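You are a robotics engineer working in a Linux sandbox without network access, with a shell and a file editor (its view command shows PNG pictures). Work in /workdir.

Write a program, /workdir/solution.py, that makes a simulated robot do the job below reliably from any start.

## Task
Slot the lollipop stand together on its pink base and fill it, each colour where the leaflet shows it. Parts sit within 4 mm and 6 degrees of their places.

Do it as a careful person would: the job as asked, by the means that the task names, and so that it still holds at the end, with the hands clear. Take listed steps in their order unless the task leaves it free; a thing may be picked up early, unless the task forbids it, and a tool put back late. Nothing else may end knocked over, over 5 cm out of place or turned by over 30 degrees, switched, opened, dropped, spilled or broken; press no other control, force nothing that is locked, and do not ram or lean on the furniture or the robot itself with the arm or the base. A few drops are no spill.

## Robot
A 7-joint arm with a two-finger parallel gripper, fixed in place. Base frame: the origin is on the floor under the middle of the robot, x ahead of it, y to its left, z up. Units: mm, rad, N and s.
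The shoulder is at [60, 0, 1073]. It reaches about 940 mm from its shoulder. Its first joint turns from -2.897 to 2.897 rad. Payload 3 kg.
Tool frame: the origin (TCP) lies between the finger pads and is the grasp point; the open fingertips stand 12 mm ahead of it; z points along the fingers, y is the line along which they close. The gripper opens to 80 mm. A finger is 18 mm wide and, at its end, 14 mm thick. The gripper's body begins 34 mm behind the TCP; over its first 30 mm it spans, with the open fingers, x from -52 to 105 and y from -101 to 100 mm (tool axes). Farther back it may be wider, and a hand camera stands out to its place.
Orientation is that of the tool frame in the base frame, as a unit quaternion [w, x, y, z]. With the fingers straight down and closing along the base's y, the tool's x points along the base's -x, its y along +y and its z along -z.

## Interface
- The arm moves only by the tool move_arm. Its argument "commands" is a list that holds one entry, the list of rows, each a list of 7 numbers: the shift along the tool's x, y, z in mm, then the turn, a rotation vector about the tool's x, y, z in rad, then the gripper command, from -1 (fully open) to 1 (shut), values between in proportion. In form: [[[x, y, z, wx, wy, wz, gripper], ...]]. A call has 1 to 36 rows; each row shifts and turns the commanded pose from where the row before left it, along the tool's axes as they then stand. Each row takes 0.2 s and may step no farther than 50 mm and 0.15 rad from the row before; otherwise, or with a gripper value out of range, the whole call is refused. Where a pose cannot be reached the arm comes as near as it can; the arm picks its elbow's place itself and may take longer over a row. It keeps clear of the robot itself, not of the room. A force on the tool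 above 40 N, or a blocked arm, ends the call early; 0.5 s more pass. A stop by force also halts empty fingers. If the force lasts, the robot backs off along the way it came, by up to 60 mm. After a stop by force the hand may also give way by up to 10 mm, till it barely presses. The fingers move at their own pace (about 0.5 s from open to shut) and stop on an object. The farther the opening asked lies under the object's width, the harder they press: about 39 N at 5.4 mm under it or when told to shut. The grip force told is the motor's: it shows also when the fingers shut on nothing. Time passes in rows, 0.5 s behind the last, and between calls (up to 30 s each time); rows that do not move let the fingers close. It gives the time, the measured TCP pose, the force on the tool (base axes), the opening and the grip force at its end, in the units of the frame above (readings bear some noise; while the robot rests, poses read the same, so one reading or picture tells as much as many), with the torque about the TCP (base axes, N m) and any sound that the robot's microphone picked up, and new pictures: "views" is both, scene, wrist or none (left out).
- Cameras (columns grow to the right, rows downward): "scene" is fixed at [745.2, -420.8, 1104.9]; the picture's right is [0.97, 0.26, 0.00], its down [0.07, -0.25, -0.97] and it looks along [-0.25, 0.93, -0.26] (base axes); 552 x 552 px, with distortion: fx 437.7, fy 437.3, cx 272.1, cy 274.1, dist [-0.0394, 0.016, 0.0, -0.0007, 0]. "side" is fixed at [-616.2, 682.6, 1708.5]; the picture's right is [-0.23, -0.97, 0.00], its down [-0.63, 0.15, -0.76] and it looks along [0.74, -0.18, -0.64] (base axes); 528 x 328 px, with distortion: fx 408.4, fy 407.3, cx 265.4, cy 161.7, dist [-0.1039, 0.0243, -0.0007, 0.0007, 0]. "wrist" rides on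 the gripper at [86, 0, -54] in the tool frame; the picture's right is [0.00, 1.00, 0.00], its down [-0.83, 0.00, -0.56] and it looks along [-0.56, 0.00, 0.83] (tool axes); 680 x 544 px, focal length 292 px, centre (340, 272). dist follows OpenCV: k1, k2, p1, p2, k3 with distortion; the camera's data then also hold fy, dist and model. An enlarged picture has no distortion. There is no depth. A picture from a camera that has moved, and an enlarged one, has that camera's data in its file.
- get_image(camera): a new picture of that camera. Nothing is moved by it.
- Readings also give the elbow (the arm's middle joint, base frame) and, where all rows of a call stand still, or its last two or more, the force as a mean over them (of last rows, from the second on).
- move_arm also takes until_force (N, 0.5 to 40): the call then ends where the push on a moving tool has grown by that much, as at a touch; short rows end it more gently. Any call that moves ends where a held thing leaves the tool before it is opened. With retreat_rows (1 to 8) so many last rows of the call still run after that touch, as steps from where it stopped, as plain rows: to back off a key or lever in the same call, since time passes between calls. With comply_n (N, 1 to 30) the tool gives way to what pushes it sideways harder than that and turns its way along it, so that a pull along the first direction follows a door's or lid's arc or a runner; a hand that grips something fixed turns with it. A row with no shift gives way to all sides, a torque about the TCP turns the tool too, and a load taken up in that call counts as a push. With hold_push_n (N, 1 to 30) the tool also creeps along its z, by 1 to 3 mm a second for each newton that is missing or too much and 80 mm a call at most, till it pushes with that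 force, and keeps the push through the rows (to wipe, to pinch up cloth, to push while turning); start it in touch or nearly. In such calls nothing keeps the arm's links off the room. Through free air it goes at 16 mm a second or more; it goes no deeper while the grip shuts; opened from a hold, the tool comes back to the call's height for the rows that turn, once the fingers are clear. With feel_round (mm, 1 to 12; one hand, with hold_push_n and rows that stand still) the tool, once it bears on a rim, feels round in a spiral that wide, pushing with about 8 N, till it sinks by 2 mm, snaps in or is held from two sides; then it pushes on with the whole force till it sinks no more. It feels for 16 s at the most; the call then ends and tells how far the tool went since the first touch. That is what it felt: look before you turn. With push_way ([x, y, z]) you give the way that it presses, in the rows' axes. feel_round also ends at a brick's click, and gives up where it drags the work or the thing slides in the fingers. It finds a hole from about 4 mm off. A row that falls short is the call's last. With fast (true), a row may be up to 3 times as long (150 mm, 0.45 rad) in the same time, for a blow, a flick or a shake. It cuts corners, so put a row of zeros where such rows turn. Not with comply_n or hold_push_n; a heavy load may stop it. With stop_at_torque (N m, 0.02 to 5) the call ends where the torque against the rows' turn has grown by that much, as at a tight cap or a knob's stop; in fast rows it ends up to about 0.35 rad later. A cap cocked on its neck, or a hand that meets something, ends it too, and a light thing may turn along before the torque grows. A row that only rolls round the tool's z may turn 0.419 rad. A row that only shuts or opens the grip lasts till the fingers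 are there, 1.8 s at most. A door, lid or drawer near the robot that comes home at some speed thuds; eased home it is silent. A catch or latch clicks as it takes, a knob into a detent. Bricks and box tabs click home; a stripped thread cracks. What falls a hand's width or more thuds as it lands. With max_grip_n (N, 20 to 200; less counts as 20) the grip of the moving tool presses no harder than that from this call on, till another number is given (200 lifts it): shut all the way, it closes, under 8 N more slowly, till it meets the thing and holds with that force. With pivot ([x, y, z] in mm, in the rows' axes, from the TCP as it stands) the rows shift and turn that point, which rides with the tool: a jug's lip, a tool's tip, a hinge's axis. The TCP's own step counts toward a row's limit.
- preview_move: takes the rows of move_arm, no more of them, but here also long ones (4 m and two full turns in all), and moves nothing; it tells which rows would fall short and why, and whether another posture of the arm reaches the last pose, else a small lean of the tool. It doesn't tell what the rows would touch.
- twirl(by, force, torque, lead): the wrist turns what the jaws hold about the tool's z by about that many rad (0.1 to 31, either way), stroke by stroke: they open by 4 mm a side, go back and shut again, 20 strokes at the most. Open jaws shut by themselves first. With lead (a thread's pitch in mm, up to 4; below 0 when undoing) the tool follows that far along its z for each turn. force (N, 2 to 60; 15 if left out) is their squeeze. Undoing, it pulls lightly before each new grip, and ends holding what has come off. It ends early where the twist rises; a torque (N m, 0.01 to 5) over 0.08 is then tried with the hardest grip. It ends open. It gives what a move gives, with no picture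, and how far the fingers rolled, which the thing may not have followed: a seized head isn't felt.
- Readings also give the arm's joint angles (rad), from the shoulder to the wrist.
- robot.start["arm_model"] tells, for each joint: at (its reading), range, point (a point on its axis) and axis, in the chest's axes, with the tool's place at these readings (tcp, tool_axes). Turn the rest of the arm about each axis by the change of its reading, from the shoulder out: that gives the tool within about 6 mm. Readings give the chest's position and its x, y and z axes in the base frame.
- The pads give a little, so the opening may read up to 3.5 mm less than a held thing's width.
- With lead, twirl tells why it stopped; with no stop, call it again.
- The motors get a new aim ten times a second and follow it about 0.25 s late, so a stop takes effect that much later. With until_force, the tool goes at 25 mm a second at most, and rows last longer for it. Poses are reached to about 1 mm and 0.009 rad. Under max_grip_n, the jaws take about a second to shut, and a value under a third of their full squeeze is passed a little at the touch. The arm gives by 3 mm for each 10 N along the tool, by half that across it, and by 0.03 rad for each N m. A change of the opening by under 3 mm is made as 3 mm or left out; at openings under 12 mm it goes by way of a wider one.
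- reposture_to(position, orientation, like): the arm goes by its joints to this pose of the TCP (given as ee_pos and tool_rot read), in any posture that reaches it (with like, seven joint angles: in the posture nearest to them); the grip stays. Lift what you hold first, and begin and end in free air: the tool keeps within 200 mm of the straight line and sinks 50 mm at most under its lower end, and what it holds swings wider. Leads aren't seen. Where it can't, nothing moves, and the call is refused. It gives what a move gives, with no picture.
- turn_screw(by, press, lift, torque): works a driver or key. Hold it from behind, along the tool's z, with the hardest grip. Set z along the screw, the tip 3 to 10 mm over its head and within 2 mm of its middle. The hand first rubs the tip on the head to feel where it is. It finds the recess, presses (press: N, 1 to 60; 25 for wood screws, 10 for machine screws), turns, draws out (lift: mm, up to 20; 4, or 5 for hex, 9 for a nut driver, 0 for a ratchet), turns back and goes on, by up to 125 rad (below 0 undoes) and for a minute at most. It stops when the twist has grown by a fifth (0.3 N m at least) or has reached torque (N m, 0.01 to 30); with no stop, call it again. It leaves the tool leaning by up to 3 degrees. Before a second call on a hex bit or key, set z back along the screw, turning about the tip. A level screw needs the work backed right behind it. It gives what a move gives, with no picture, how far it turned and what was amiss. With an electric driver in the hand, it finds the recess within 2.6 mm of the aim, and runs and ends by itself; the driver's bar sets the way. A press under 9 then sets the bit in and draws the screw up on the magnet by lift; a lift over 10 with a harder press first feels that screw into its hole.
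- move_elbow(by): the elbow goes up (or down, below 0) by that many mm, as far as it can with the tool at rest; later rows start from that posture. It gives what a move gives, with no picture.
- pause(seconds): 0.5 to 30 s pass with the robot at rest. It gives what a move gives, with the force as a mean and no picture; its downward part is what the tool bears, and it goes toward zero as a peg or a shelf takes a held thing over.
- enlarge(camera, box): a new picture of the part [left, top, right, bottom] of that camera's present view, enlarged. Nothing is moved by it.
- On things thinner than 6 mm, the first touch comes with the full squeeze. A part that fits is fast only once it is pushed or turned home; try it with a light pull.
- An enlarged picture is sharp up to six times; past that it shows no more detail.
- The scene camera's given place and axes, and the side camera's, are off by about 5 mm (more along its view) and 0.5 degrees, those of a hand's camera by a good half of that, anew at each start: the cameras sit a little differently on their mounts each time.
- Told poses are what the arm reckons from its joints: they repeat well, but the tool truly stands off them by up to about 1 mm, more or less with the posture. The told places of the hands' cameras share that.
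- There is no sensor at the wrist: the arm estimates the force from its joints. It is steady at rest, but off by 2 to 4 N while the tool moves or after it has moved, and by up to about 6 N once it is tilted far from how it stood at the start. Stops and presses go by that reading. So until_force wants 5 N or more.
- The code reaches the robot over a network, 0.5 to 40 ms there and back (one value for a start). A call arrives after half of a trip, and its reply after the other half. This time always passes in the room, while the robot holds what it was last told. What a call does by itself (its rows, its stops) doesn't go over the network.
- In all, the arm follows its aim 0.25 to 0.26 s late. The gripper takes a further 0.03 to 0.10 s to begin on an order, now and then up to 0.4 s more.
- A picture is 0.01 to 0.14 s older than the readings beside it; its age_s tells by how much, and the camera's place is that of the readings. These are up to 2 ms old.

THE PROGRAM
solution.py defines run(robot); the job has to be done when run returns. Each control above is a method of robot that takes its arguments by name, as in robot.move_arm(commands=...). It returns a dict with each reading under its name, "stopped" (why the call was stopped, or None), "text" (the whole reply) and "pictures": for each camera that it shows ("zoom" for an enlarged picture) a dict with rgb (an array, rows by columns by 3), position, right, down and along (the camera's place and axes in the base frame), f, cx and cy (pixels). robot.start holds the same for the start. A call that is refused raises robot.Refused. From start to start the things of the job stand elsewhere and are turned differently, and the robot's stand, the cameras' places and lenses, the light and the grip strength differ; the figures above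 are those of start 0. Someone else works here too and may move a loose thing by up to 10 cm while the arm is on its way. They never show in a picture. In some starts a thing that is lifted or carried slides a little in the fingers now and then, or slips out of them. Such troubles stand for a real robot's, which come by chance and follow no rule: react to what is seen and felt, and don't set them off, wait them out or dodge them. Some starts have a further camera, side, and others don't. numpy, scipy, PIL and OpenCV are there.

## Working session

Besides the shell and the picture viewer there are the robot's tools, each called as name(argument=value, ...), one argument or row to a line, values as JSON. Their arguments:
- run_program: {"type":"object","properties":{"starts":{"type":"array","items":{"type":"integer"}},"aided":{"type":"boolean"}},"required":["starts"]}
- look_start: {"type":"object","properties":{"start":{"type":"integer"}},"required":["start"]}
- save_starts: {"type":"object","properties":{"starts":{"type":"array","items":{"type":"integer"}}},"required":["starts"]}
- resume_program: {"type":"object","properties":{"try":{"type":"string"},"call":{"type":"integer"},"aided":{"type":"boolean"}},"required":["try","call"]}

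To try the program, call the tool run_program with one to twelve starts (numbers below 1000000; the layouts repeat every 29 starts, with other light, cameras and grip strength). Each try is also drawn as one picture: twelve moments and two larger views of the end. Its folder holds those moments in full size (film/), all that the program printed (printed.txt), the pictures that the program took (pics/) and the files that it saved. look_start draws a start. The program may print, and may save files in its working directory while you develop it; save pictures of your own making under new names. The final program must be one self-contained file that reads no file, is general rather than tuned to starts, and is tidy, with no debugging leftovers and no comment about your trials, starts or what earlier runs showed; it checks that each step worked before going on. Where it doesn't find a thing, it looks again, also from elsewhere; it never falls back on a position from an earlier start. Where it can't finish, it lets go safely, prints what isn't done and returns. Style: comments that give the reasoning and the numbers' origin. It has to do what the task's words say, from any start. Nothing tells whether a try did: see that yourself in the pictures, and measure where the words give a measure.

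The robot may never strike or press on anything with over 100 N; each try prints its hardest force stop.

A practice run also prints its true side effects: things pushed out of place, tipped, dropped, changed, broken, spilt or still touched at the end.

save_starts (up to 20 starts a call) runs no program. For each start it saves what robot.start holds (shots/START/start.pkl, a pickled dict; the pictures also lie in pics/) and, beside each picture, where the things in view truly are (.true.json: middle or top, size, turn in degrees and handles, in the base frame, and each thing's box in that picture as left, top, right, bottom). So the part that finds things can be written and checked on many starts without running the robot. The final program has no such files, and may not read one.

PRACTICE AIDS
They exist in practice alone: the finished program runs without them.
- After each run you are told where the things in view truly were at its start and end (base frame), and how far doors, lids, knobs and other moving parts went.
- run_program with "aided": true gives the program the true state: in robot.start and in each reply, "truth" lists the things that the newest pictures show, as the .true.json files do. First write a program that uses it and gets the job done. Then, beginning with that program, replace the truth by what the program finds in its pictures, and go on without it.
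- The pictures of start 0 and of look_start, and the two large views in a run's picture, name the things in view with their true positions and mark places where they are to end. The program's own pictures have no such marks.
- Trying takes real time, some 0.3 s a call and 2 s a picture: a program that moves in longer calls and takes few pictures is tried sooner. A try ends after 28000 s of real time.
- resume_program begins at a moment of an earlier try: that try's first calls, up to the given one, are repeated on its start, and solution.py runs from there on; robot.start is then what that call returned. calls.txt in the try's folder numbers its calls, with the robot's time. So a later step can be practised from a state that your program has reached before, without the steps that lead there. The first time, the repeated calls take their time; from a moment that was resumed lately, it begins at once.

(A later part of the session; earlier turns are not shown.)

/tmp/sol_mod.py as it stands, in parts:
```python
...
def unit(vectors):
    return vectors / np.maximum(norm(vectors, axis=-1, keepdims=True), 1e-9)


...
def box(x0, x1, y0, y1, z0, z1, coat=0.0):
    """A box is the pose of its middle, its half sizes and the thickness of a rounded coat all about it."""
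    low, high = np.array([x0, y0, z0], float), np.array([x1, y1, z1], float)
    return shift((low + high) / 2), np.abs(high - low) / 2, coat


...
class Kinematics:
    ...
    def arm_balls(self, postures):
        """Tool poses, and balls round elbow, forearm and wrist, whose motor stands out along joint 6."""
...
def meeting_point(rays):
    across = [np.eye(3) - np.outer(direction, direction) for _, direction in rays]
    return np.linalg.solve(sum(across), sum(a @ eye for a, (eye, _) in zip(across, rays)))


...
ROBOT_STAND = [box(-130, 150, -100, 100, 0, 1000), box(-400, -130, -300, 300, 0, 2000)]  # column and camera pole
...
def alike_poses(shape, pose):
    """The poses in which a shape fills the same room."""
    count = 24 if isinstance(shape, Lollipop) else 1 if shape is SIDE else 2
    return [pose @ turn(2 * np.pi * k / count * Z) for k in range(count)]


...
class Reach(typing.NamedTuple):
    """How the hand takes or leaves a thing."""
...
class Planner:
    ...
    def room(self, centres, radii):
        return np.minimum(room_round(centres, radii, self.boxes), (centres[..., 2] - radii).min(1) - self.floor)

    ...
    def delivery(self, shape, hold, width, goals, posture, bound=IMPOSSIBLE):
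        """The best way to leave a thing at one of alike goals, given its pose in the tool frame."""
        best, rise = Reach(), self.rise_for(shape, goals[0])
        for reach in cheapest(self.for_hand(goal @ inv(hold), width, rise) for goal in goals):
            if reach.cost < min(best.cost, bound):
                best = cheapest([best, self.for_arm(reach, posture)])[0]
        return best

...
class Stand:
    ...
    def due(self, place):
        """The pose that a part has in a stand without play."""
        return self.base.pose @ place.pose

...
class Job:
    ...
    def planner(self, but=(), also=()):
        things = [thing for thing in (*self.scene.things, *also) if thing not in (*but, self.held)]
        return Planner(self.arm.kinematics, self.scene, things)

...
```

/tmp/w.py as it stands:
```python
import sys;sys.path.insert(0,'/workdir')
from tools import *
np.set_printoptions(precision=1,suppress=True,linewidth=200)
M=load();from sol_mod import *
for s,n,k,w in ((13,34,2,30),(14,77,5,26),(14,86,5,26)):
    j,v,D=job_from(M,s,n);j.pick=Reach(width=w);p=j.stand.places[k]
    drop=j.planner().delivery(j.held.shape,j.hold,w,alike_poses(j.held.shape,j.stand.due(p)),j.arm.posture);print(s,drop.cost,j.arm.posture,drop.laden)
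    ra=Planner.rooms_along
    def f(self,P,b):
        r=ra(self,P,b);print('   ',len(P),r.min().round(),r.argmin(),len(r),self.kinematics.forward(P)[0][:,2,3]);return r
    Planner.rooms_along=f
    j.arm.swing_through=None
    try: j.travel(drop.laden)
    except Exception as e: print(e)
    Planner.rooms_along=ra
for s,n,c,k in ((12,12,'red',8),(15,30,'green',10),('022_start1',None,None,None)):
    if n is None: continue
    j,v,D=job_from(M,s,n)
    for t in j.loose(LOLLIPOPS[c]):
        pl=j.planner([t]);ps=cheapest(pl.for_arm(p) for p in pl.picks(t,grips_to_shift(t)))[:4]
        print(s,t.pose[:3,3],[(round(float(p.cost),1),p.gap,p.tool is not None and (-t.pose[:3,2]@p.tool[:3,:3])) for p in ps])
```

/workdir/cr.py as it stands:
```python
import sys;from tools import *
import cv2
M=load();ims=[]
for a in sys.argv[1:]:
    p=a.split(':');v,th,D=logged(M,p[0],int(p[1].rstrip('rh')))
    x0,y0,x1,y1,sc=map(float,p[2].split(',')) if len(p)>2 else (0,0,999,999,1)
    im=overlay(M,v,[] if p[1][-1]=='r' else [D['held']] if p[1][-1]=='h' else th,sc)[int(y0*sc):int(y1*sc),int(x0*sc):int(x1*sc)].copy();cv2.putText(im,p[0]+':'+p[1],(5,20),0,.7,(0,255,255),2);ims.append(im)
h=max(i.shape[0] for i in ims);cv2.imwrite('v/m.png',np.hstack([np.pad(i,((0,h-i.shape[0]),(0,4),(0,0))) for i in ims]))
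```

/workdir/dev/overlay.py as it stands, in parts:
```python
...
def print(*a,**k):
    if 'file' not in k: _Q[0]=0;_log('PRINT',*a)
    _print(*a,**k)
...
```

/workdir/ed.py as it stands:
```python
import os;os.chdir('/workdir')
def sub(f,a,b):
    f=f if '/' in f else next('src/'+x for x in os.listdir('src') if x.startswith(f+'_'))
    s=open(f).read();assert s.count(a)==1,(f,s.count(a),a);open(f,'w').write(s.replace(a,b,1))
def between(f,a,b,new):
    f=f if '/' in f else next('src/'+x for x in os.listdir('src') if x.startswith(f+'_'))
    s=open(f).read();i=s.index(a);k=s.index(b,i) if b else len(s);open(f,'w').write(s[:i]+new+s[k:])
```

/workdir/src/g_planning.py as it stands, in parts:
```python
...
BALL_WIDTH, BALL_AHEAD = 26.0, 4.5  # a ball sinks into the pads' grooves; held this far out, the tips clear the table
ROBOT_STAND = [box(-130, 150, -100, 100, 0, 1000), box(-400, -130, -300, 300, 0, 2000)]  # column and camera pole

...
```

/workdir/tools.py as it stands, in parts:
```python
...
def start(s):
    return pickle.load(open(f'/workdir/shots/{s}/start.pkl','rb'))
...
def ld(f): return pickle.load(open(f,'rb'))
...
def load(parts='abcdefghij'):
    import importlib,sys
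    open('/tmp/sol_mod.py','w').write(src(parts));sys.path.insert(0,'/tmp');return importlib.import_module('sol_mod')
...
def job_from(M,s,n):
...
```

View /workdir/v/m.png

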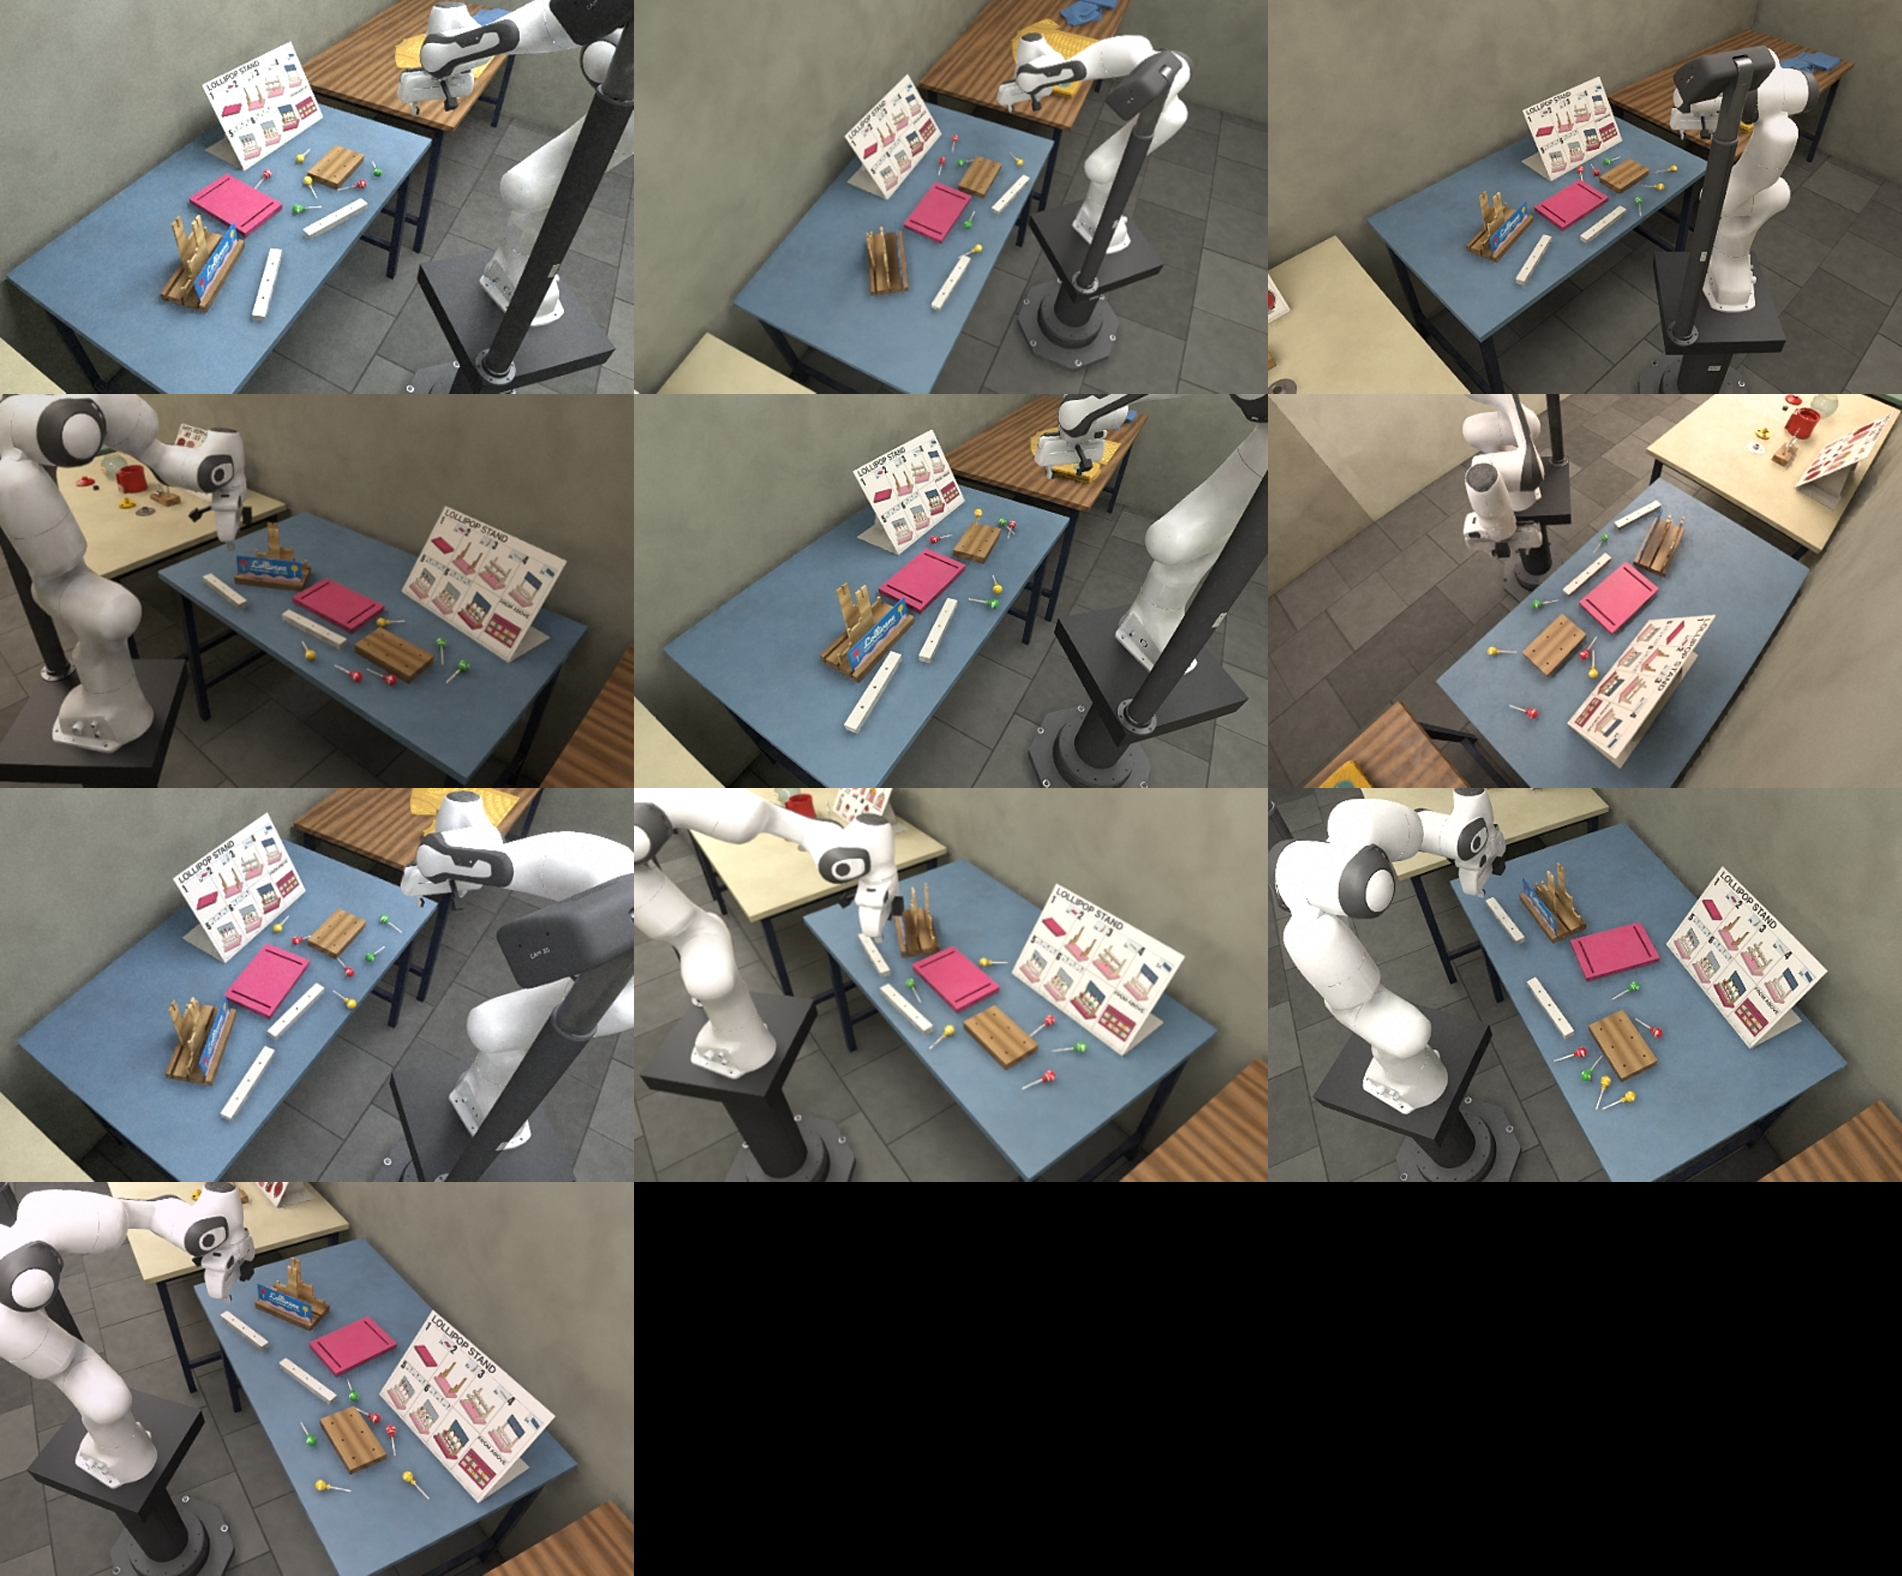

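```bash
cd /workdir && cat > /tmp/p.py <<'E'
import sys;sys.path.insert(0,'/workdir')
from tools import *
import cv2
M=load()
def ray(s,u,v):
    P=start(s)['pictures']['side'];K=np.array([[P['f'],0,P['cx']],[0,P['fy'],P['cy']],[0,0,1]])
    x,y=cv2.undistortPoints(np.array([[[u/1.2,v/1.2]]]),K,np.array(P['dist']))[0,0]
    return np.array(P['position']),M.unit(x*np.array(P['right'])+y*np.array(P['down'])+np.array(P['along']))
for s,u,v in ((0,495,362),(1,1083-634,288),(2,1683-1268,335),(4,1137-634,715-394),(3,57,672-394)):
    e,d=ray(s,u,v);print(s,e+d*(750-e[2])/d[2])
print(M.meeting_point([ray(1,1143-634,85),ray(2,1715-1268,72),ray(6,590,915-788)]))
print('front',M.meeting_point([ray(1,1118-634,102),ray(2,1683-1268,80),ray(6,520,945-788)]))
print('top',M.meeting_point([ray(1,1168-634,72),ray(2,1742-1268,62)]))
E
python3 /tmp/p.py; python3 -c "
from tools import *
s=start(6);print(s['joint angles'],s['elbow'],s['ee_pos'])
for k in range(29):
    s=start(k);print(k,s['elbow'],s['ee_pos'],np.round(s['pictures']['scene']['position']))"
```

```text
0 [-159.68883078  174.5501841   750.        ]
1 [-191.32063104  191.28117407  750.        ]
2 [-173.5183781  173.6968197  750.       ]
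4 [-166.17538223  171.17723513  750.        ]
3 [-161.72023709  156.14305373  750.        ]
[-147.69970882  207.67207987 1551.57025129]
front [-154.49491263  270.89703193 1531.68000894]
top [-175.53686031  172.55952208 1582.77881962]
[0.138, -0.531, 0.017, 2.588, 0.009, 1.084, 0.148] [-28.0, -11.1, 1386.9] [432.5, 58.8, 1073.9]
0 [-4.0, -15.9, 1393.1] [431.6, 114.3, 1044.7] [ 745. -421. 1105.]
1 [12.0, -13.9, 1396.0] [429.6, 156.0, 1037.8] [-524.  815. 1298.]
2 [53.8, -0.0, 1400.0] [482.7, 50.0, 1002.3] [-829.  677. 1343.]
3 [66.0, 11.1, 1398.9] [294.2, 385.7, 1015.6] [-162.  998. 1223.]
4 [38.0, -4.9, 1399.2] [466.4, 105.5, 1022.4] [ 247. -451. 1199.]
5 [86.2, 3.0, 1399.1] [508.1, 38.3, 986.9] [-458.  274. 1285.]
6 [-28.0, -11.1, 1386.9] [432.5, 58.8, 1073.9] [-399.  603. 1258.]
7 [32.1, -18.0, 1397.9] [400.9, 228.7, 1023.7] [ 869. -604. 1078.]
8 [58.9, 63.0, 1393.9] [83.4, 499.6, 1008.3] [ 866. -299. 1271.]
9 [47.1, -25.1, 1398.1] [231.3, 399.2, 1071.5] [-842.  522. 1229.]
10 [40.1, -20.9, 1398.0] [356.9, 313.5, 1069.0] [-957.  813. 1136.]
11 [47.0, -39.0, 1397.0] [160.6, 405.5, 1060.1] [ 741. -479. 1308.]
12 [50.0, -2.0, 1399.2] [460.5, 152.9, 1015.7] [-110.  903. 1076.]
13 [27.2, -16.0, 1397.2] [422.6, 177.2, 1017.1] [ 909. -303. 1146.]
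14 [120.8, 65.1, 1387.0] [413.2, 377.5, 982.8] [ 1326. -1120.  1424.]
15 [118.9, 59.0, 1388.9] [424.6, 364.6, 994.0] [ 692. -585. 1195.]
16 [-8.0, -55.1, 1387.9] [22.2, 406.3, 1060.4] [ 775. -464. 1208.]
17 [65.1, 14.0, 1399.0] [237.7, 405.8, 996.2] [-369.  859. 1178.]
18 [120.0, 41.1, 1391.0] [474.2, 280.8, 986.8] [ 409. -631. 1169.]
19 [48.0, -47.9, 1396.0] [127.2, 382.2, 1010.5] [  704. -1171.  1542.]
20 [83.9, 28.0, 1397.2] [371.2, 361.9, 1016.1] [ 425. -874. 1199.]
21 [63.0, 4.0, 1400.0] [406.4, 270.7, 1007.8] [ 822. -427. 1126.]
22 [31.1, -34.1, 1396.2] [269.9, 336.1, 1017.0] [ 260. -580. 1062.]
23 [49.0, -40.9, 1397.0] [137.6, 407.0, 1053.9] [ 774. -780. 1422.]
24 [43.8, -1.8, 1398.9] [495.0, 72.5, 1058.0] [1024. -435. 1082.]
25 [47.9, -12.0, 1399.0] [288.9, 353.7, 1013.9] [ 787. -488. 1061.]
26 [105.9, 29.1, 1395.1] [472.9, 259.5, 1001.2] [-510.  671. 1232.]
27 [-11.1, -3.2, 1392.0] [436.6, 2.4, 1027.0] [1256. -248. 1088.]
28 [68.1, 25.8, 1398.0] [209.9, 444.1, 1020.5] [-432.  419. 1226.]
```

```bash
cd /workdir && python3 - <<'E'
from ed import *
sub('g','''ROBOT_STAND = [box(-130, 150, -100, 100, 0, 1000), box(-400, -130, -300, 300, 0, 2000)]  # column and camera pole''',
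'''ROBOT_STAND = [box(-130, 150, -100, 100, 0, 1000),  # the arm's foot, and the mast and its head behind it
               box(-200, -135, 140, 200, 0, 1500), box(-220, -90, 130, 300, 1480, 1620)]''')
E
python3 /tmp/w.py; for s in 12 15 17 19; do echo == $s; grep -E "TAKE|PRINT|LAY|laid|  ! " runs/026_start$s/log.txt | grep -v TOUCH | cut -c1-150 | head -24; done
```

```text
13 0.4563102213386687 [ 0.   0.3  0.8  2.7 -0.9  0.3 -0.4] [ 0.4  0.2  0.6  2.3 -0.2  0.6  0.6]
    2 34.0 0 2 [794.8 794.8]
    2 20.0 0 2 [885.1 885.1]
    5 34.0 0 8 [794.8 794.8 794.8 794.8 794.8]
    5 20.0 0 8 [885.1 885.1 885.1 885.1 885.1]
    4 -13.0 32 39 [794.8 824.6 854.8 885.1]
    5 34.0 0 19 [794.8 816.1 836.9 858.3 889.4]
    5 20.0 0 8 [885.1 885.1 885.1 885.1 885.1]
    4 -9.0 30 36 [889.4 883.  884.5 885.1]
    5 34.0 0 23 [794.8 823.  851.  889.3 927.5]
    5 20.0 0 8 [885.1 892.5 900.  907.4 914.9]
    4 -8.0 6 35 [927.5 912.8 914.1 914.9]
    5 34.0 0 26 [794.8 829.8 866.8 919.5 946.1]
    5 20.0 0 12 [885.1 900.  914.9 929.8 944.7]
    4 -8.0 7 36 [946.1 942.9 944.  944.7]
    5 34.0 0 28 [794.8 836.8 889.2 939.1 971.5]
    5 20.0 0 16 [885.1 907.4 929.8 952.1 974.5]
    4 7.0 8 36 [971.5 973.1 973.9 974.5]
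    5 34.0 0 34 [ 794.8  846.2  916.5  956.  1012.3]
    5 20.0 0 20 [ 885.1  917.4  949.7  982.  1014.4]
    4 47.0 7 36 [1012.3 1013.3 1013.9 1014.4]
'NoneType' object is not callable
14 0.9953054836842559 [ 0.1  0.5 -0.1  2.2 -1.2  0.3 -1.1] [ 2.2  0.7 -1.4  2.3 -2.1 -0.  -3.3]
    2 40.0 0 2 [798.1 798.1]
    2 19.0 0 2 [953.8 953.8]
    5 40.0 0 8 [798.1 798.1 798.1 798.1 798.1]
    5 19.0 0 8 [953.8 953.8 953.8 953.8 953.8]
    7 -7.0 74 85 [798.1 823.8 849.6 875.4 901.2 927.4 953.8]
    5 40.0 0 24 [798.1 836.8 875.5 914.2 952.9]
    5 19.0 0 8 [953.8 953.8 953.8 953.8 953.8]
    7 -2.0 52 85 [952.9 952.8 952.6 952.4 952.  953.  953.8]
    5 40.0 0 24 [798.1 844.2 890.4 936.5 982.8]
    5 19.0 5 8 [953.8 961.2 968.6 976.1 983.5]
    7 6.0 52 85 [982.8 982.6 982.5 982.2 981.2 982.7 983.5]
    5 40.0 0 28 [ 798.1  851.7  905.3  958.9 1012.7]
    5 18.0 11 12 [ 953.8  968.6  983.5  998.4 1013.2]
    7 4.0 52 85 [1012.7 1012.5 1012.3 1012.  1011.2 1012.5 1013.2]
    5 40.0 0 32 [ 798.1  859.1  920.2  981.3 1042.6]
    5 8.0 15 16 [ 953.8  976.1  998.4 1020.7 1043.1]
    7 5.0 57 84 [1042.6 1042.4 1042.2 1041.9 1041.2 1042.5 1043.1]
    5 40.0 0 36 [ 798.1  869.1  940.1 1011.2 1082.5]
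    5 -3.0 19 20 [ 953.8  986.  1018.2 1050.5 1082.9]
    7 -3.0 82 83 [1082.5 1082.3 1082.1 1081.8 1081.2 1082.4 1082.9]
    5 40.0 0 40 [ 798.1  881.5  965.  1048.6 1132.5]
    5 -11.0 23 24 [ 953.8  998.4 1043.1 1087.9 1132.8]
    7 -11.0 83 84 [1132.5 1132.3 1132.1 1131.7 1131.2 1133.1 1132.8]
    5 40.0 0 48 [ 798.1  896.4  994.9 1093.6 1192.4]
    5 -15.0 31 32 [ 953.8 1013.2 1073.  1132.8 1194.1]
    7 -15.0 83 84 [1192.4 1192.3 1192.1 1191.7 1191.1 1198.4 1194.1]
'NoneType' object is not callable
14 0.9916134374867223 [ 0.1  0.5 -0.1  2.2 -1.2  0.3 -1.1] [ 2.2  0.7 -1.4  2.3 -2.1 -0.  -3.3]
    2 40.0 0 2 [798.6 798.6]
    2 19.0 0 2 [954.5 954.5]
    5 40.0 0 8 [798.6 798.6 798.6 798.6 798.6]
    5 19.0 0 8 [954.5 954.5 954.5 954.5 954.5]
    7 -6.0 75 85 [798.6 824.4 850.2 876.  901.8 928.1 954.5]
    5 40.0 0 24 [798.6 837.3 876.1 914.8 953.6]
    5 19.0 0 8 [954.5 954.5 954.5 954.5 954.5]
    7 -2.0 52 85 [953.6 953.5 953.3 953.1 952.7 953.7 954.5]
    5 40.0 0 24 [798.6 844.8 891.  937.2 983.4]
    5 19.0 5 8 [954.5 961.9 969.3 976.8 984.2]
    7 6.0 52 85 [983.4 983.3 983.1 982.8 981.9 983.4 984.2]
    5 40.0 0 28 [ 798.6  852.2  905.9  959.6 1013.3]
    5 17.0 11 12 [ 954.5  969.3  984.2  999.1 1014. ]
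    7 4.0 51 84 [1013.3 1013.2 1013.  1012.7 1011.8 1013.2 1014. ]
    5 40.0 0 32 [ 798.6  859.7  920.8  982.  1043.2]
    5 8.0 15 16 [ 954.5  976.8  999.1 1021.4 1043.8]
    7 5.0 56 83 [1043.2 1043.1 1042.9 1042.5 1041.9 1043.2 1043.8]
    5 40.0 0 36 [ 798.6  869.6  940.7 1011.9 1083.2]
    5 -3.0 19 20 [ 954.5  986.7 1018.9 1051.3 1083.7]
    7 -3.0 83 84 [1083.2 1083.  1082.8 1082.4 1081.9 1083.1 1083.7]
    5 40.0 0 40 [ 798.6  882.1  965.6 1049.3 1133.1]
    5 -10.0 23 24 [ 954.5  999.1 1043.8 1088.6 1133.5]
    7 -10.0 83 84 [1133.1 1133.  1132.7 1132.4 1131.8 1134.2 1133.5]
    5 40.0 0 48 [ 798.6  897.   995.4 1094.2 1193.1]
    5 -15.0 31 32 [ 954.5 1014.  1073.7 1133.5 1195.1]
    7 -15.0 83 84 [1193.1 1192.9 1192.7 1192.4 1191.7 1199.6 1195.1]
there is no clear way
12 [545.2 178.9 754.3] [(2.6, 40, array([-0.9, -0.5,  0.2])), (2.6, 40, array([0.9, 0.5, 0.2])), (2.7, 33, array([0.8, 0.5, 0.3])), (2.7, 33, array([-0.8, -0.5,  0.3]))]
12 [714.1 255.9 753.1] [(5.7, 40, array([-0.3,  0.9,  0.4])), (5.8, 40, array([-0.5,  0.8,  0.3])), (5.8, 40, array([ 0.5, -0.8,  0.3])), (5.9, 40, array([ 0.3, -0.9,  0.4]))]
15 [608.7 117.7 753.9] [(0.4, 40, array([-1. ,  0. ,  0.1])), (0.4, 40, array([1. , 0. , 0.1])), (0.4, 40, array([-0.9,  0. ,  0.3])), (0.5, 40, array([-1. ,  0. , -0.1]))]
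15 [930.2 204.  754. ] [(1000.0, 0.0, False), (1000.0, 0.0, False), (1000.0, 0.0, False), (1000.0, 0.0, False)]
== 12
   31 c25  LAY red lollipop
   31 c25  TAKE red lollipop [714.4 255.3 754.4] cost 6.5 gap 40 rise 50 z [ 1.8 -1.7 -9.7] cpu 33
   77 c36  PRINT Trying again: the fingers missed the red lollipop
  103 c51  LAY red lollipop
  103 c51  TAKE red lollipop [713.9 255.7 752.9] cost 7.0 gap 40 rise 50 z [ 1.7 -1.7 -9.7] cpu 40
  123 c61     ! move_arm stopped in row 2: the held thing left the tool {'heard': 'thud'} [-0.8, -1.2, 4.4] 0.0
  126 c63  PRINT Trying again: the fingers missed the red lollipop
  152 c78  LAY red lollipop
  152 c78  TAKE red lollipop [713.9 254.9 752.7] cost 7.0 gap 40 rise 50 z [ 1.8 -1.7 -9.7] cpu 45
  172 c89  PRINT Trying again: the fingers missed the red lollipop
  197 c103 LAY red lollipop
  197 c103 TAKE red lollipop [719.5 258.4 752.6] cost 5.5 gap 40 rise 50 z [  0.   0. -10.] cpu 51
  229 c123 laid True
  229 c123 LAY green lollipop
  229 c123 TAKE green lollipop [826.8 213.8 753.8] cost 2.8 gap 40 rise 40 z [ 2.5 -3.2 -9.1] cpu 56
  263 c145 laid True
  263 c145 TAKE side [346.2 618.4 746.4] cost 0.7 gap 47 rise 60 z [  0.  -0. -10.] cpu 57
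  297 c170 TAKE side [436.3 635.1 746.3] cost 0.9 gap 47 rise 60 z [  0.  -0. -10.] cpu 58
  350 c206 TAKE rail [302.1 446.3 740.4] cost 0.6 gap 44 rise 45 z [  0.   0. -10.] cpu 61
  392 c232 TAKE rail [592.6  69.7 740.6] cost 0.7 gap 44 rise 45 z [  0.  -0. -10.] cpu 66
  452 c268 TAKE card [370.9 565.5 746.1] cost 0.7 gap 17 rise 65 z [  0.1   0.  -10. ] cpu 76
  507 c303 TAKE green lollipop [386.  273.6 754.3] cost 1.0 gap 40 rise 40 z [ 5.8 -0.8 -8.1] cpu 80
  552 c335 TAKE red lollipop [708.8 -56.8 754.6] cost 1.3 gap 40 rise 40 z [ 5.6 -1.9 -8.1] cpu 82
  593 c368 TAKE yellow lollipop [821.3 -18.6 754.4] cost 1.3 gap 40 rise 40 z [ 5.4  2.3 -8.1] cpu 84
== 15
   32 c25  LAY red lollipop
   32 c25  TAKE red lollipop [655.5 473.2 754.3] cost 2.4 gap 40 rise 50 z [ -0.   0. -10.] cpu 33
   93 c47  laid True
   93 c47  LAY red lollipop
   93 c47  TAKE red lollipop [824.2 344.4 754. ] cost 4.3 gap 40 rise 40 z [ 3.7  1.8 -9.1] cpu 41
  138 c72  laid True
  138 c72  LAY green lollipop
  138 c72  TAKE green lollipop [910.4 192.6 754.1] cost 13.3 gap 33 rise 40 z [ 5.   3.7 -7.8] cpu 49
  163 c84  PRINT Trying again: the fingers missed the green lollipop
  191 c100 LAY green lollipop
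  191 c100 laid False
  191 c100 TAKE side [373.  685.7 746.1] cost 1.0 gap 47 rise 70 z [  0.   0. -10.] cpu 54
  234 c128 TAKE side [463.4 669.9 746.6] cost 1.5 gap 47 rise 60 z [  0.  -0. -10.] cpu 55
  273 c156 TAKE rail [407.3 329.4 740.2] cost 0.7 gap 44 rise 45 z [  0.   0. -10.] cpu 57
  313 c184 TAKE rail [250.1 565.5 739.9] cost 0.8 gap 44 rise 45 z [  0.  -0. -10.] cpu 59
  366 c217 TAKE card [377.9 627.3 746.5] cost 0.9 gap 17 rise 55 z [  0.1   0.1 -10. ] cpu 62
  417 c248 TAKE green lollipop [608.7 117.7 753.9] cost 0.7 gap 40 rise 40 z [ 4.8  3.4 -8.1] cpu 65
  461 c281 TAKE red lollipop [754.6  -0.5 754.3] cost 1.0 gap 40 rise 40 z [ 5.2  2.7 -8.1] cpu 68
  510 c317 TAKE yellow lollipop [736.3  76.6 754.2] cost 2.5 gap 40 rise 40 z [-4.3  1.5 -8.9] cpu 70
  551 c349 TAKE red lollipop [797.9 -63.5 755.2] cost 1.4 gap 40 rise 40 z [ 4.4  3.8 -8.1] cpu 72
  598 c383 TAKE yellow lollipop [534.5 220.4 754.2] cost 4.6 gap 40 rise 40 z [ 0.7 -4.5 -8.9] cpu 75
  645 c416 LAY green lollipop
  645 c416 laid False
  645 c416 PRINT Not finished: the green lollipop cannot be reached. Not in place: green lollipop in the front rail.
== 17
   37 c28  LAY yellow lollipop
   37 c28  TAKE yellow lollipop [695.  360.9 753.6] cost 2.3 gap 40 rise 40 z [ 2.1  0.  -9.8] cpu 34
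   94 c48  laid True
   94 c48  LAY yellow lollipop
   94 c48  TAKE yellow lollipop [763.1 302.8 753.5] cost 2.3 gap 40 rise 40 z [ 1.9  0.9 -9.8] cpu 40
  136 c73  laid True
  136 c73  LAY green lollipop
  136 c73  TAKE green lollipop [550.2 200.3 753.7] cost 6.2 gap 40 rise 40 z [ 2.9 -1.3 -9.5] cpu 42
  153 c85  PRINT Trying again: the fingers missed the green lollipop
  169 c95  LAY green lollipop
  169 c95  TAKE green lollipop [549.8 201.  752.7] cost 6.3 gap 40 rise 40 z [ 1.6 -1.8 -9.7] cpu 48
  190 c105 PRINT Trying again: the fingers missed the green lollipop
  215 c119 TAKE side [297.4 739.8 745.7] cost 0.9 gap 47 rise 60 z [  0.   0. -10.] cpu 55
  260 c146 TAKE side [366.6 680.6 745.9] cost 1.1 gap 47 rise 60 z [  0.    0.1 -10. ] cpu 56
  296 c170 TAKE rail [439.8 277.4 739.7] cost 0.7 gap 44 rise 45 z [  0.   0. -10.] cpu 58
  327 c194 TAKE rail [152.9 552.9 739.6] cost 0.8 gap 44 rise 45 z [  0.  -0. -10.] cpu 60
  365 c219 TAKE card [271.  685.2 745.4] cost 0.8 gap 17 rise 65 z [  0.1  -0.1 -10. ] cpu 64
  402 c244 TAKE green lollipop [526.  131.3 753.6] cost 1.1 gap 40 rise 40 z [ 5.9  0.4 -8.1] cpu 66
  454 c283 TAKE red lollipop [625.2  55.8 753.2] cost 1.3 gap 40 rise 40 z [-4.5  3.8 -8.1] cpu 69
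  489 c301    ! move_arm stopped in row 8: the held thing left the tool {'heard': 'thud'} [1.2, 0.1, -0.8] 0.0
  489 c301 PRINT Trying again: the red lollipop has slipped out
  505 c312 TAKE red lollipop [510.7 149.1 753.7] cost 1.5 gap 40 rise 40 z [-4.4  3.9 -8.1] cpu 75
  551 c344 TAKE yellow lollipop [710.4   0.3 753.6] cost 1.0 gap 40 rise 40 z [ 1.9  5.6 -8.1] cpu 78
  596 c377 TAKE red lollipop [768.8 126.6 753.4] cost 1.5 gap 40 rise 50 z [-1.5  5.7 -8.1] cpu 80
== 19
   39 c28  LAY red lollipop
   39 c28  TAKE red lollipop [504.1 308.9 754.5] cost 5.2 gap 40 rise 50 z [ 2.   1.4 -9.7] cpu 35
  104 c53  laid True
  104 c53  LAY yellow lollipop
  104 c53  TAKE yellow lollipop [530.4 216.6 754.1] cost 5.5 gap 40 rise 40 z [ 1.6 -1.8 -9.7] cpu 41
  127 c66  PRINT Trying again: the fingers missed the yellow lollipop
  194 c103 LAY yellow lollipop
  194 c103 TAKE yellow lollipop [874.8 141.7 754.2] cost 2.8 gap 40 rise 40 z [ 4.  -0.5 -9.1] cpu 60
  240 c126 laid True
  240 c126 TAKE side [256.  744.9 746.3] cost 0.9 gap 47 rise 60 z [  0.   0. -10.] cpu 61
  280 c154 TAKE side [331.9 695.  746.4] cost 1.0 gap 47 rise 60 z [  0.    0.1 -10. ] cpu 63
  330 c188 TAKE rail [387.  316.2 740.2] cost 0.6 gap 44 rise 45 z [  0.   0. -10.] cpu 66
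  383 c220 TAKE rail [179.  572.4 740.3] cost 1.8 gap 44 rise 45 z [  0.  -0. -10.] cpu 67
  418 c246 TAKE card [236.  689.6 746.2] cost 0.7 gap 17 rise 55 z [  0.1   0.  -10. ] cpu 69
  454 c271 TAKE green lollipop [305.3 315.7 753.8] cost 1.2 gap 40 rise 40 z [ 3.6 -4.6 -8.1] cpu 72
  493 c301 TAKE red lollipop [620.2  48.  754.2] cost 1.3 gap 40 rise 40 z [ 5.7 -1.4 -8.1] cpu 75
  539 c337 TAKE yellow lollipop [509.1 200.8 754.2] cost 1.3 gap 40 rise 40 z [ 3.9 -4.4 -8.1] cpu 77
  580 c368 TAKE red lollipop [536.7 105.9 754.1] cost 1.5 gap 40 rise 40 z [-3.4  4.8 -8.1] cpu 80
  626 c403 TAKE yellow lollipop [582.9 302.3 755.5] cost 1.4 gap 40 rise 40 z [ 0.5  4.5 -8.9] cpu 82
  681 c445 TAKE green lollipop [686.6 365.7 754. ] cost 2.2 gap 40 rise 40 z [ 4.3  1.4 -8.9] cpu 87
  755 c497 PRINT t 755.1 calls 497 pics 141 cpu 91
```

```bash
cd /workdir && cat > /tmp/w2.py <<'E'
import sys;sys.path.insert(0,'/workdir')
from tools import *
np.set_printoptions(precision=2,suppress=True,linewidth=200)
M=load();from sol_mod import *
j,v,D=job_from(M,14,77);w=26;j.pick=Reach(width=w);p=j.stand.places[5]
pl=j.planner()
drop=pl.delivery(j.held.shape,j.hold,w,alike_poses(j.held.shape,j.stand.due(p)),j.arm.posture);print(drop.laden)
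t,c,r=pl.kinematics.arm_balls(drop.laden);print(t,c,[pl.room(c[:,k:k+1],r[k:k+1]) for k in range(8)])
print(pl.kinematics.low,pl.kinematics.high,ROBOT_STAND[1])
E
python3 /tmp/w2.py
```

```text
[ 2.21  0.66 -1.45  2.27 -2.13 -0.02 -3.32]
[[[ -0.56  -0.24   0.79 439.74]
  [ -0.14   0.97   0.2  397.37]
  [ -0.81  -0.    -0.58 953.78]
  [  0.     0.     0.     1.  ]]] [[[   5.19  211.43 1315.73]
  [ 328.8   353.63 1144.5 ]
  [ 338.51  285.04 1134.42]
  [ 319.08  422.22 1154.57]
  [ 256.69  335.94 1195.37]
  [ 184.58  318.25 1246.24]
  [ 112.48  300.57 1297.11]
  [  40.37  282.88 1347.98]]] [array([35.66]), array([200.]), array([200.]), array([200.]), array([200.]), array([200.]), array([200.]), array([200.])]
[-2.86 -1.73 -2.86  0.57 -2.86 -0.58 -3.65] [2.86 1.73 2.86 3.04 2.86 3.12 2.08] (array([[   1. ,    0. ,    0. , -167.5],
       [   0. ,    1. ,    0. ,  170. ],
       [   0. ,    0. ,    1. ,  750. ],
       [   0. ,    0. ,    0. ,    1. ]]), array([ 32.5,  30. , 750. ]), 0.0)
```

```bash
cd /workdir && cat dev/truthscene.py dev/t_plan.py; grep -n -B1 -A12 "TAKE yellow lollipop \[530" runs/026_start19/log.txt | cut -c1-190; sed -n 1,12p runs/026_start12/log.txt | cut -c1-150; python3 cr.py 12:13:150,100,560,480,1.2 19:19:150,100,560,480,1.2 17:24:150,100,560,480,1.2 15:24:150,100,560,480,1.2
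```

```text
import sys,time;sys.path.insert(0,'/workdir')
from tools import *
def things_of(M,tr):
    from sol_mod import shift,turn,Z,X,DEG,Thing
    out=[]
    for t in tr:
        n=t['name'];c=np.array(t['centre'],float);R=turn(t['yaw']*DEG*Z)
        sh={'drilled block':M.BLOCK,'drilled rail':M.RAIL,'header card':M.CARD,'stand base':M.BASE,'stepped side':M.SIDE,'panel holder':M.HOLDER}.get(n)
        if sh: out.append(Thing(sh,shift(c)@R@shift(-t['size'][2]/2*Z)))
        elif 'lollipop' in n: out.append(Thing(M.LOLLIPOPS[n.split()[0]],shift(c)@R@turn(t['tilt']*DEG*X)@shift(31.8*Z)))
    return out
def scene_of(M,s):
    from sol_mod import shift,turn,Z,X,DEG,Thing
    sc=M.Scene(740.,np.float32([[[-300,-500]],[[1500,-500]],[[1500,1500]],[[-300,1500]]]));sc.things=things_of(M,truth(s))
    if not sc.all(M.HOLDER): sc.things.append(Thing(M.HOLDER,sc.all(M.CARD)[0].pose@shift(0,44,-6)))
    return sc
from truthscene import *
M=load('abcdefgh');from sol_mod import *
for s in map(int,sys.argv[1:]):
    sc=scene_of(M,s);K=Kinematics(start(s));t0=time.time();base=sc.all(BASE)[0]
    loose=[t for t in sc.things if isinstance(t.shape,Part)];home={t:t.pose for t in loose}
    d=base.pose[:3,3]-K.shoulder
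    for B in alike_poses(BASE,base.pose):
        a=(heading(B[:3,1])-heading(d)+np.pi)%(2*np.pi)-np.pi
        if abs(a)>125*DEG: continue
        o='';left=list(loose)
        for t in loose:t.pose=home[t]
        for pl in stand_places((['green','red','yellow'],['red','yellow','green'])):
            r=[(Planner(K,sc,[t]).transfer(t,B@pl.pose),t) for t in left if t.shape is pl.shape]
            if not r: o+='   ?    ';continue
            (c,pick),t=min(r,key=lambda x:x[0][0])
            o+=f' {pick.cost:4.1f}+{c-pick.cost:<3.1f}' if pick else '   XXX   '
            t.pose=B@pl.pose;left.remove(t)
        print(f'{s:2d} r{norm(d[:2]):.0f} a{a/DEG:4.0f}',o,'t%.0f'%(time.time()-t0),flush=True)
16-  104 c53  LAY yellow lollipop
17:  104 c53  TAKE yellow lollipop [530.4 216.6 754.1] cost 5.5 gap 40 rise 40 z [ 1.6 -1.8 -9.7] cpu 41
18-  118 c60      fit yellow 1 v [18] sup 0.97 col 0.92 n 56 d [ 0.4 -0.6 -0.4] [-0.5 -0.2 -0.4] err [-0.  -0.1  0.8] 81
19-  118 c60      fit yellow 1 v [18] sup 0.97 col 0.92 n 56 d [ 0.1 -0.  -0. ] [-0.6 -0.3 -0. ] err [ 0.  -0.1  0.9] 81
20-  121 c62      fit yellow 1 v [19] sup 0.69 col 0.90 n 47 d [ 0.4  0.2 -0.1] [-0.1 -0.   0.7] err [0.2 0.  0.8] 81
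21-  121 c62      fit yellow 1 v [19] sup 0.70 col 0.90 n 47 d [ 0.1  0.  -0. ] [-0.5 -0.2 -0.1] err [0.3 0.1 0.9] 81
22-  121 c62      fit yellow 1 v [19] sup 0.66 col 0.90 n 48 d [ 0.3  0.1 -0.2] [-0.  -0.1  0.8] err [ 0.2 -0.1  0.7] 81
23-  121 c62      fit yellow 1 v [19] sup 0.70 col 0.90 n 47 d [ 0.1  0.1 -0. ] [-0.5 -0.2 -0.2] err [0.3 0.1 0.9] 81
24-  127 c66  PRINT Trying again: the fingers missed the yellow lollipop
25-  127 c66  LOOK AGAIN
26-  152 c80      stand v [20, 21, 22] share 0.92 n 911 d [-1.1  0.2  0.2]
27-  152 c80      fit leafle 1 v [20, 21, 22] sup 1.00 col 1.00 n 183 d [ 0.7 -0.2  0.6] [-0.2  0.7  0.4] err
28-  152 c80      fit panel  1 v [20, 21, 22] sup 1.00 col 0.98 n 212 d [-0.7 -0.7  0.4] [-0.3  0.3  0.5] err
29-  152 c80      fit drille 1 v [20, 21, 22] sup 0.03 col 0.67 n 563 d [1.5 0.3 0.1] [-0.1  0.1  0.5] err [-57.8  92.   -0.1] 0
   31 c25  found 15 missing [] cpu 28
   31 c25  gains [10.  10.5 11.8] cam [-0.   1.8  3.7] table 740.5 ['g', 'r', 'y', 'r', 'y', 'g']
   31 c25  LAY red lollipop
   31 c25  TAKE red lollipop [714.4 255.3 754.4] cost 6.5 gap 40 rise 50 z [ 1.8 -1.7 -9.7] cpu 33
   68 c30      fit red lo 1 v [11] sup 0.76 col 0.80 n 56 d [-0.6  0.1 -1.1] [-1.  -0.6 -0.1] err [ 0.3 -0.3  0.1] 81
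   68 c30      fit red lo 1 v [11] sup 0.67 col 0.79 n 56 d [ 0.1  0.2 -0.5] [-0.6 -0.3 -0.2] err [ 0.4 -0.   0.5] 81
   68 c30      fit red lo 1 v [11] sup 0.53 col 0.81 n 56 d [-0.8 -0.9 -2.4] [-1.7 -1.1  0.4] err [-0.1 -1.4 -1.4] 81
   68 c30      fit red lo 1 v [11] sup 0.68 col 0.79 n 56 d [ 0.4  1.1 -0.6] [-0.6 -0.3 -0.7] err [ 0.4 -0.1  0.5] 81
   71 c32      fit red lo 1 v [12] sup 0.69 col 0.68 n 56 d [-0.5 -0.7 -0.4] [-0.5 -0.3  0.4] err [-0.1 -0.7  0. ] 81
   71 c32      fit red lo 1 v [12] sup 0.74 col 0.68 n 56 d [ 0.3  0.3 -0.5] [-0.8 -0.5 -0.5] err [ 0.2 -0.3  0.5] 81
   77 c36  PRINT Trying again: the fingers missed the red lollipop
   77 c36  LOOK AGAIN
```

View /workdir/v/m.png

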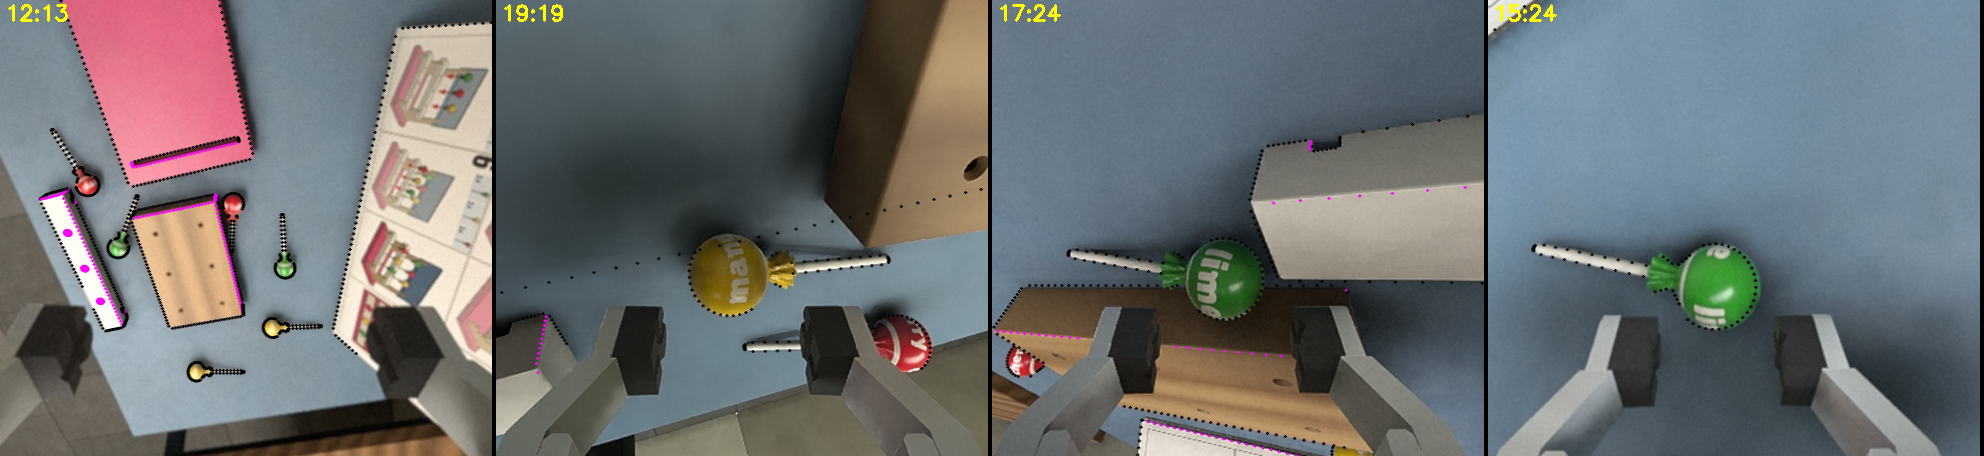

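```bash
cd /workdir && python3 - <<'E'
from tools import *
for n in list(range(8,24))+[100,139]:
    D=ld(f'runs/026_start19/v{n:03d}.pkl');print(n,np.round(D['tool'][:3,3]),[(t['centre'],t['yaw']) for t in D['truth'] if 'block' in t['name']])
E
sed -n 3,16p runs/026_start19/log.txt | cut -c1-170; sed -n 28,62p runs/026_start19/calls.txt | cut -c1-90; cat runs/026_start19/printed.txt | tail -5
```

```text
8 [ 357.  477. 1103.] []
9 [ 439.  446. 1103.] [([608.0, 255.0, 754.0], -45.0)]
10 [ 483.  370. 1103.] [([608.0, 255.0, 754.0], -45.0)]
11 [490. 299. 823.] [([608.0, 255.0, 754.0], -45.0)]
12 [498. 304. 781.] [([608.0, 255.0, 754.0], -45.0)]
13 [501. 307. 812.] [([608.0, 255.0, 754.0], -45.0)]
14 [614.  46. 804.] [([667.0, 163.0, 754.0], -50.0)]
15 [614.  46. 804.] [([667.0, 163.0, 754.0], -50.0)]
16 [617.  45. 806.] [([667.0, 163.0, 754.0], -50.0)]
17 [617.  45. 806.] [([667.0, 163.0, 754.0], -50.0)]
18 [519. 229. 821.] [([667.0, 163.0, 754.0], -50.0)]
19 [526. 222. 782.] [([667.0, 163.0, 754.0], -50.0)]
20 [ 475.  299. 1103.] [([667.0, 163.0, 754.0], -50.0)]
21 [ 540.  238. 1104.] [([667.0, 163.0, 754.0], -50.0)]
22 [ 550.  150. 1104.] [([667.0, 163.0, 754.0], -50.0)]
23 [ 643.  371. 1103.] [([667.0, 163.0, 754.0], -50.0)]
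100 [475. 414. 936.] [([667.0, 163.0, 754.0], -50.0)]
139 [ 360.  494. 1103.] []
   39 c28  LAY red lollipop
   39 c28  TAKE red lollipop [504.1 308.9 754.5] cost 5.2 gap 40 rise 50 z [ 2.   1.4 -9.7] cpu 35
   74 c32      fit red lo 1 v [11] sup 0.68 col 0.92 n 50 d [-0.6 -0.6 -1.1] [ 0.5 -0.2 -0.2] err [-1.6 -1.  -0.6] 81
   74 c32      fit red lo 1 v [11] sup 0.72 col 0.93 n 51 d [ 0.  -0.1 -0.4] [ 0.3 -0.2  0.1] err [-1.6 -1.1 -0.4] 81
   76 c34      fit red lo 1 v [12] sup 0.87 col 0.88 n 37 d [-0.7  0.6 -0.2] [ 0.8 -0.4 -0.6] err [-2.3 -0.5 -0.9] 81
   76 c34      fit red lo 1 v [12] sup 0.88 col 0.88 n 37 d [ 0.2 -0.7 -0.1] [ 0.9 -0.4  0.5] err [-2.1 -1.3 -0.2] 81
   81 c38      HELD NOT SEEN
   81 c38      held red lo v 13 sup 0.02 first 0.02/44 slid [ 0. -0. -0.] [-0. -0. -0.] err [ 2.2 -0.1 11.5] 60 op 25.4
   90 c44      held red lo v 15 sup 0.62 first 0.30/45 slid [ 3.4 -0.2  5. ] [  3.8 -41.8  -7.6] err [-1.  -1.2 25. ] 66 op 25.2
   94 c48      held red lo v 17 sup 0.60 first 0.88/2 slid [ 0.8 -0.3  1. ] [ 0.6  0.1 -1.1] err [ 5.2 -3.2 16.8] 47 op 25.0
   98 c50     ! move_arm stopped in row 15: TOUCH {} [0.0, -0.5, 2.5] 25.2
   98 c50  RELEASE [ 0.  -0.5  2.5]
  104 c53  laid True
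  104 c53  LAY yellow lollipop
28 38.7 s get_image
29 70.2 s move_arm
30 72.2 s move_arm
31 73.6 s move_arm
32 73.6 s get_image
33 76.2 s move_arm
34 76.3 s get_image
35 77.9 s move_arm
36 79.0 s move_arm
37 81.2 s move_arm
38 81.2 s get_image
39 85.0 s move_arm
40 86.3 s reposture_to
41 88.1 s move_arm
42 89.6 s move_arm
43 89.6 s get_image
44 91.0 s enlarge
45 92.7 s move_arm
46 93.8 s move_arm
47 93.9 s get_image
48 94.0 s enlarge
49 95.0 s move_arm
50 98.5 s move_arm
51 100.0 s move_arm
52 101.1 s move_arm
53 103.5 s move_arm
54 107.0 s move_arm
55 109.8 s move_arm
56 112.5 s move_arm
57 115.2 s move_arm
58 116.5 s reposture_to
59 118.3 s move_arm
60 118.3 s get_image
61 121.0 s move_arm
62 121.0 s get_image
Trying again: the fingers missed the yellow lollipop
t 755.1 calls 497 pics 141 cpu 91
```

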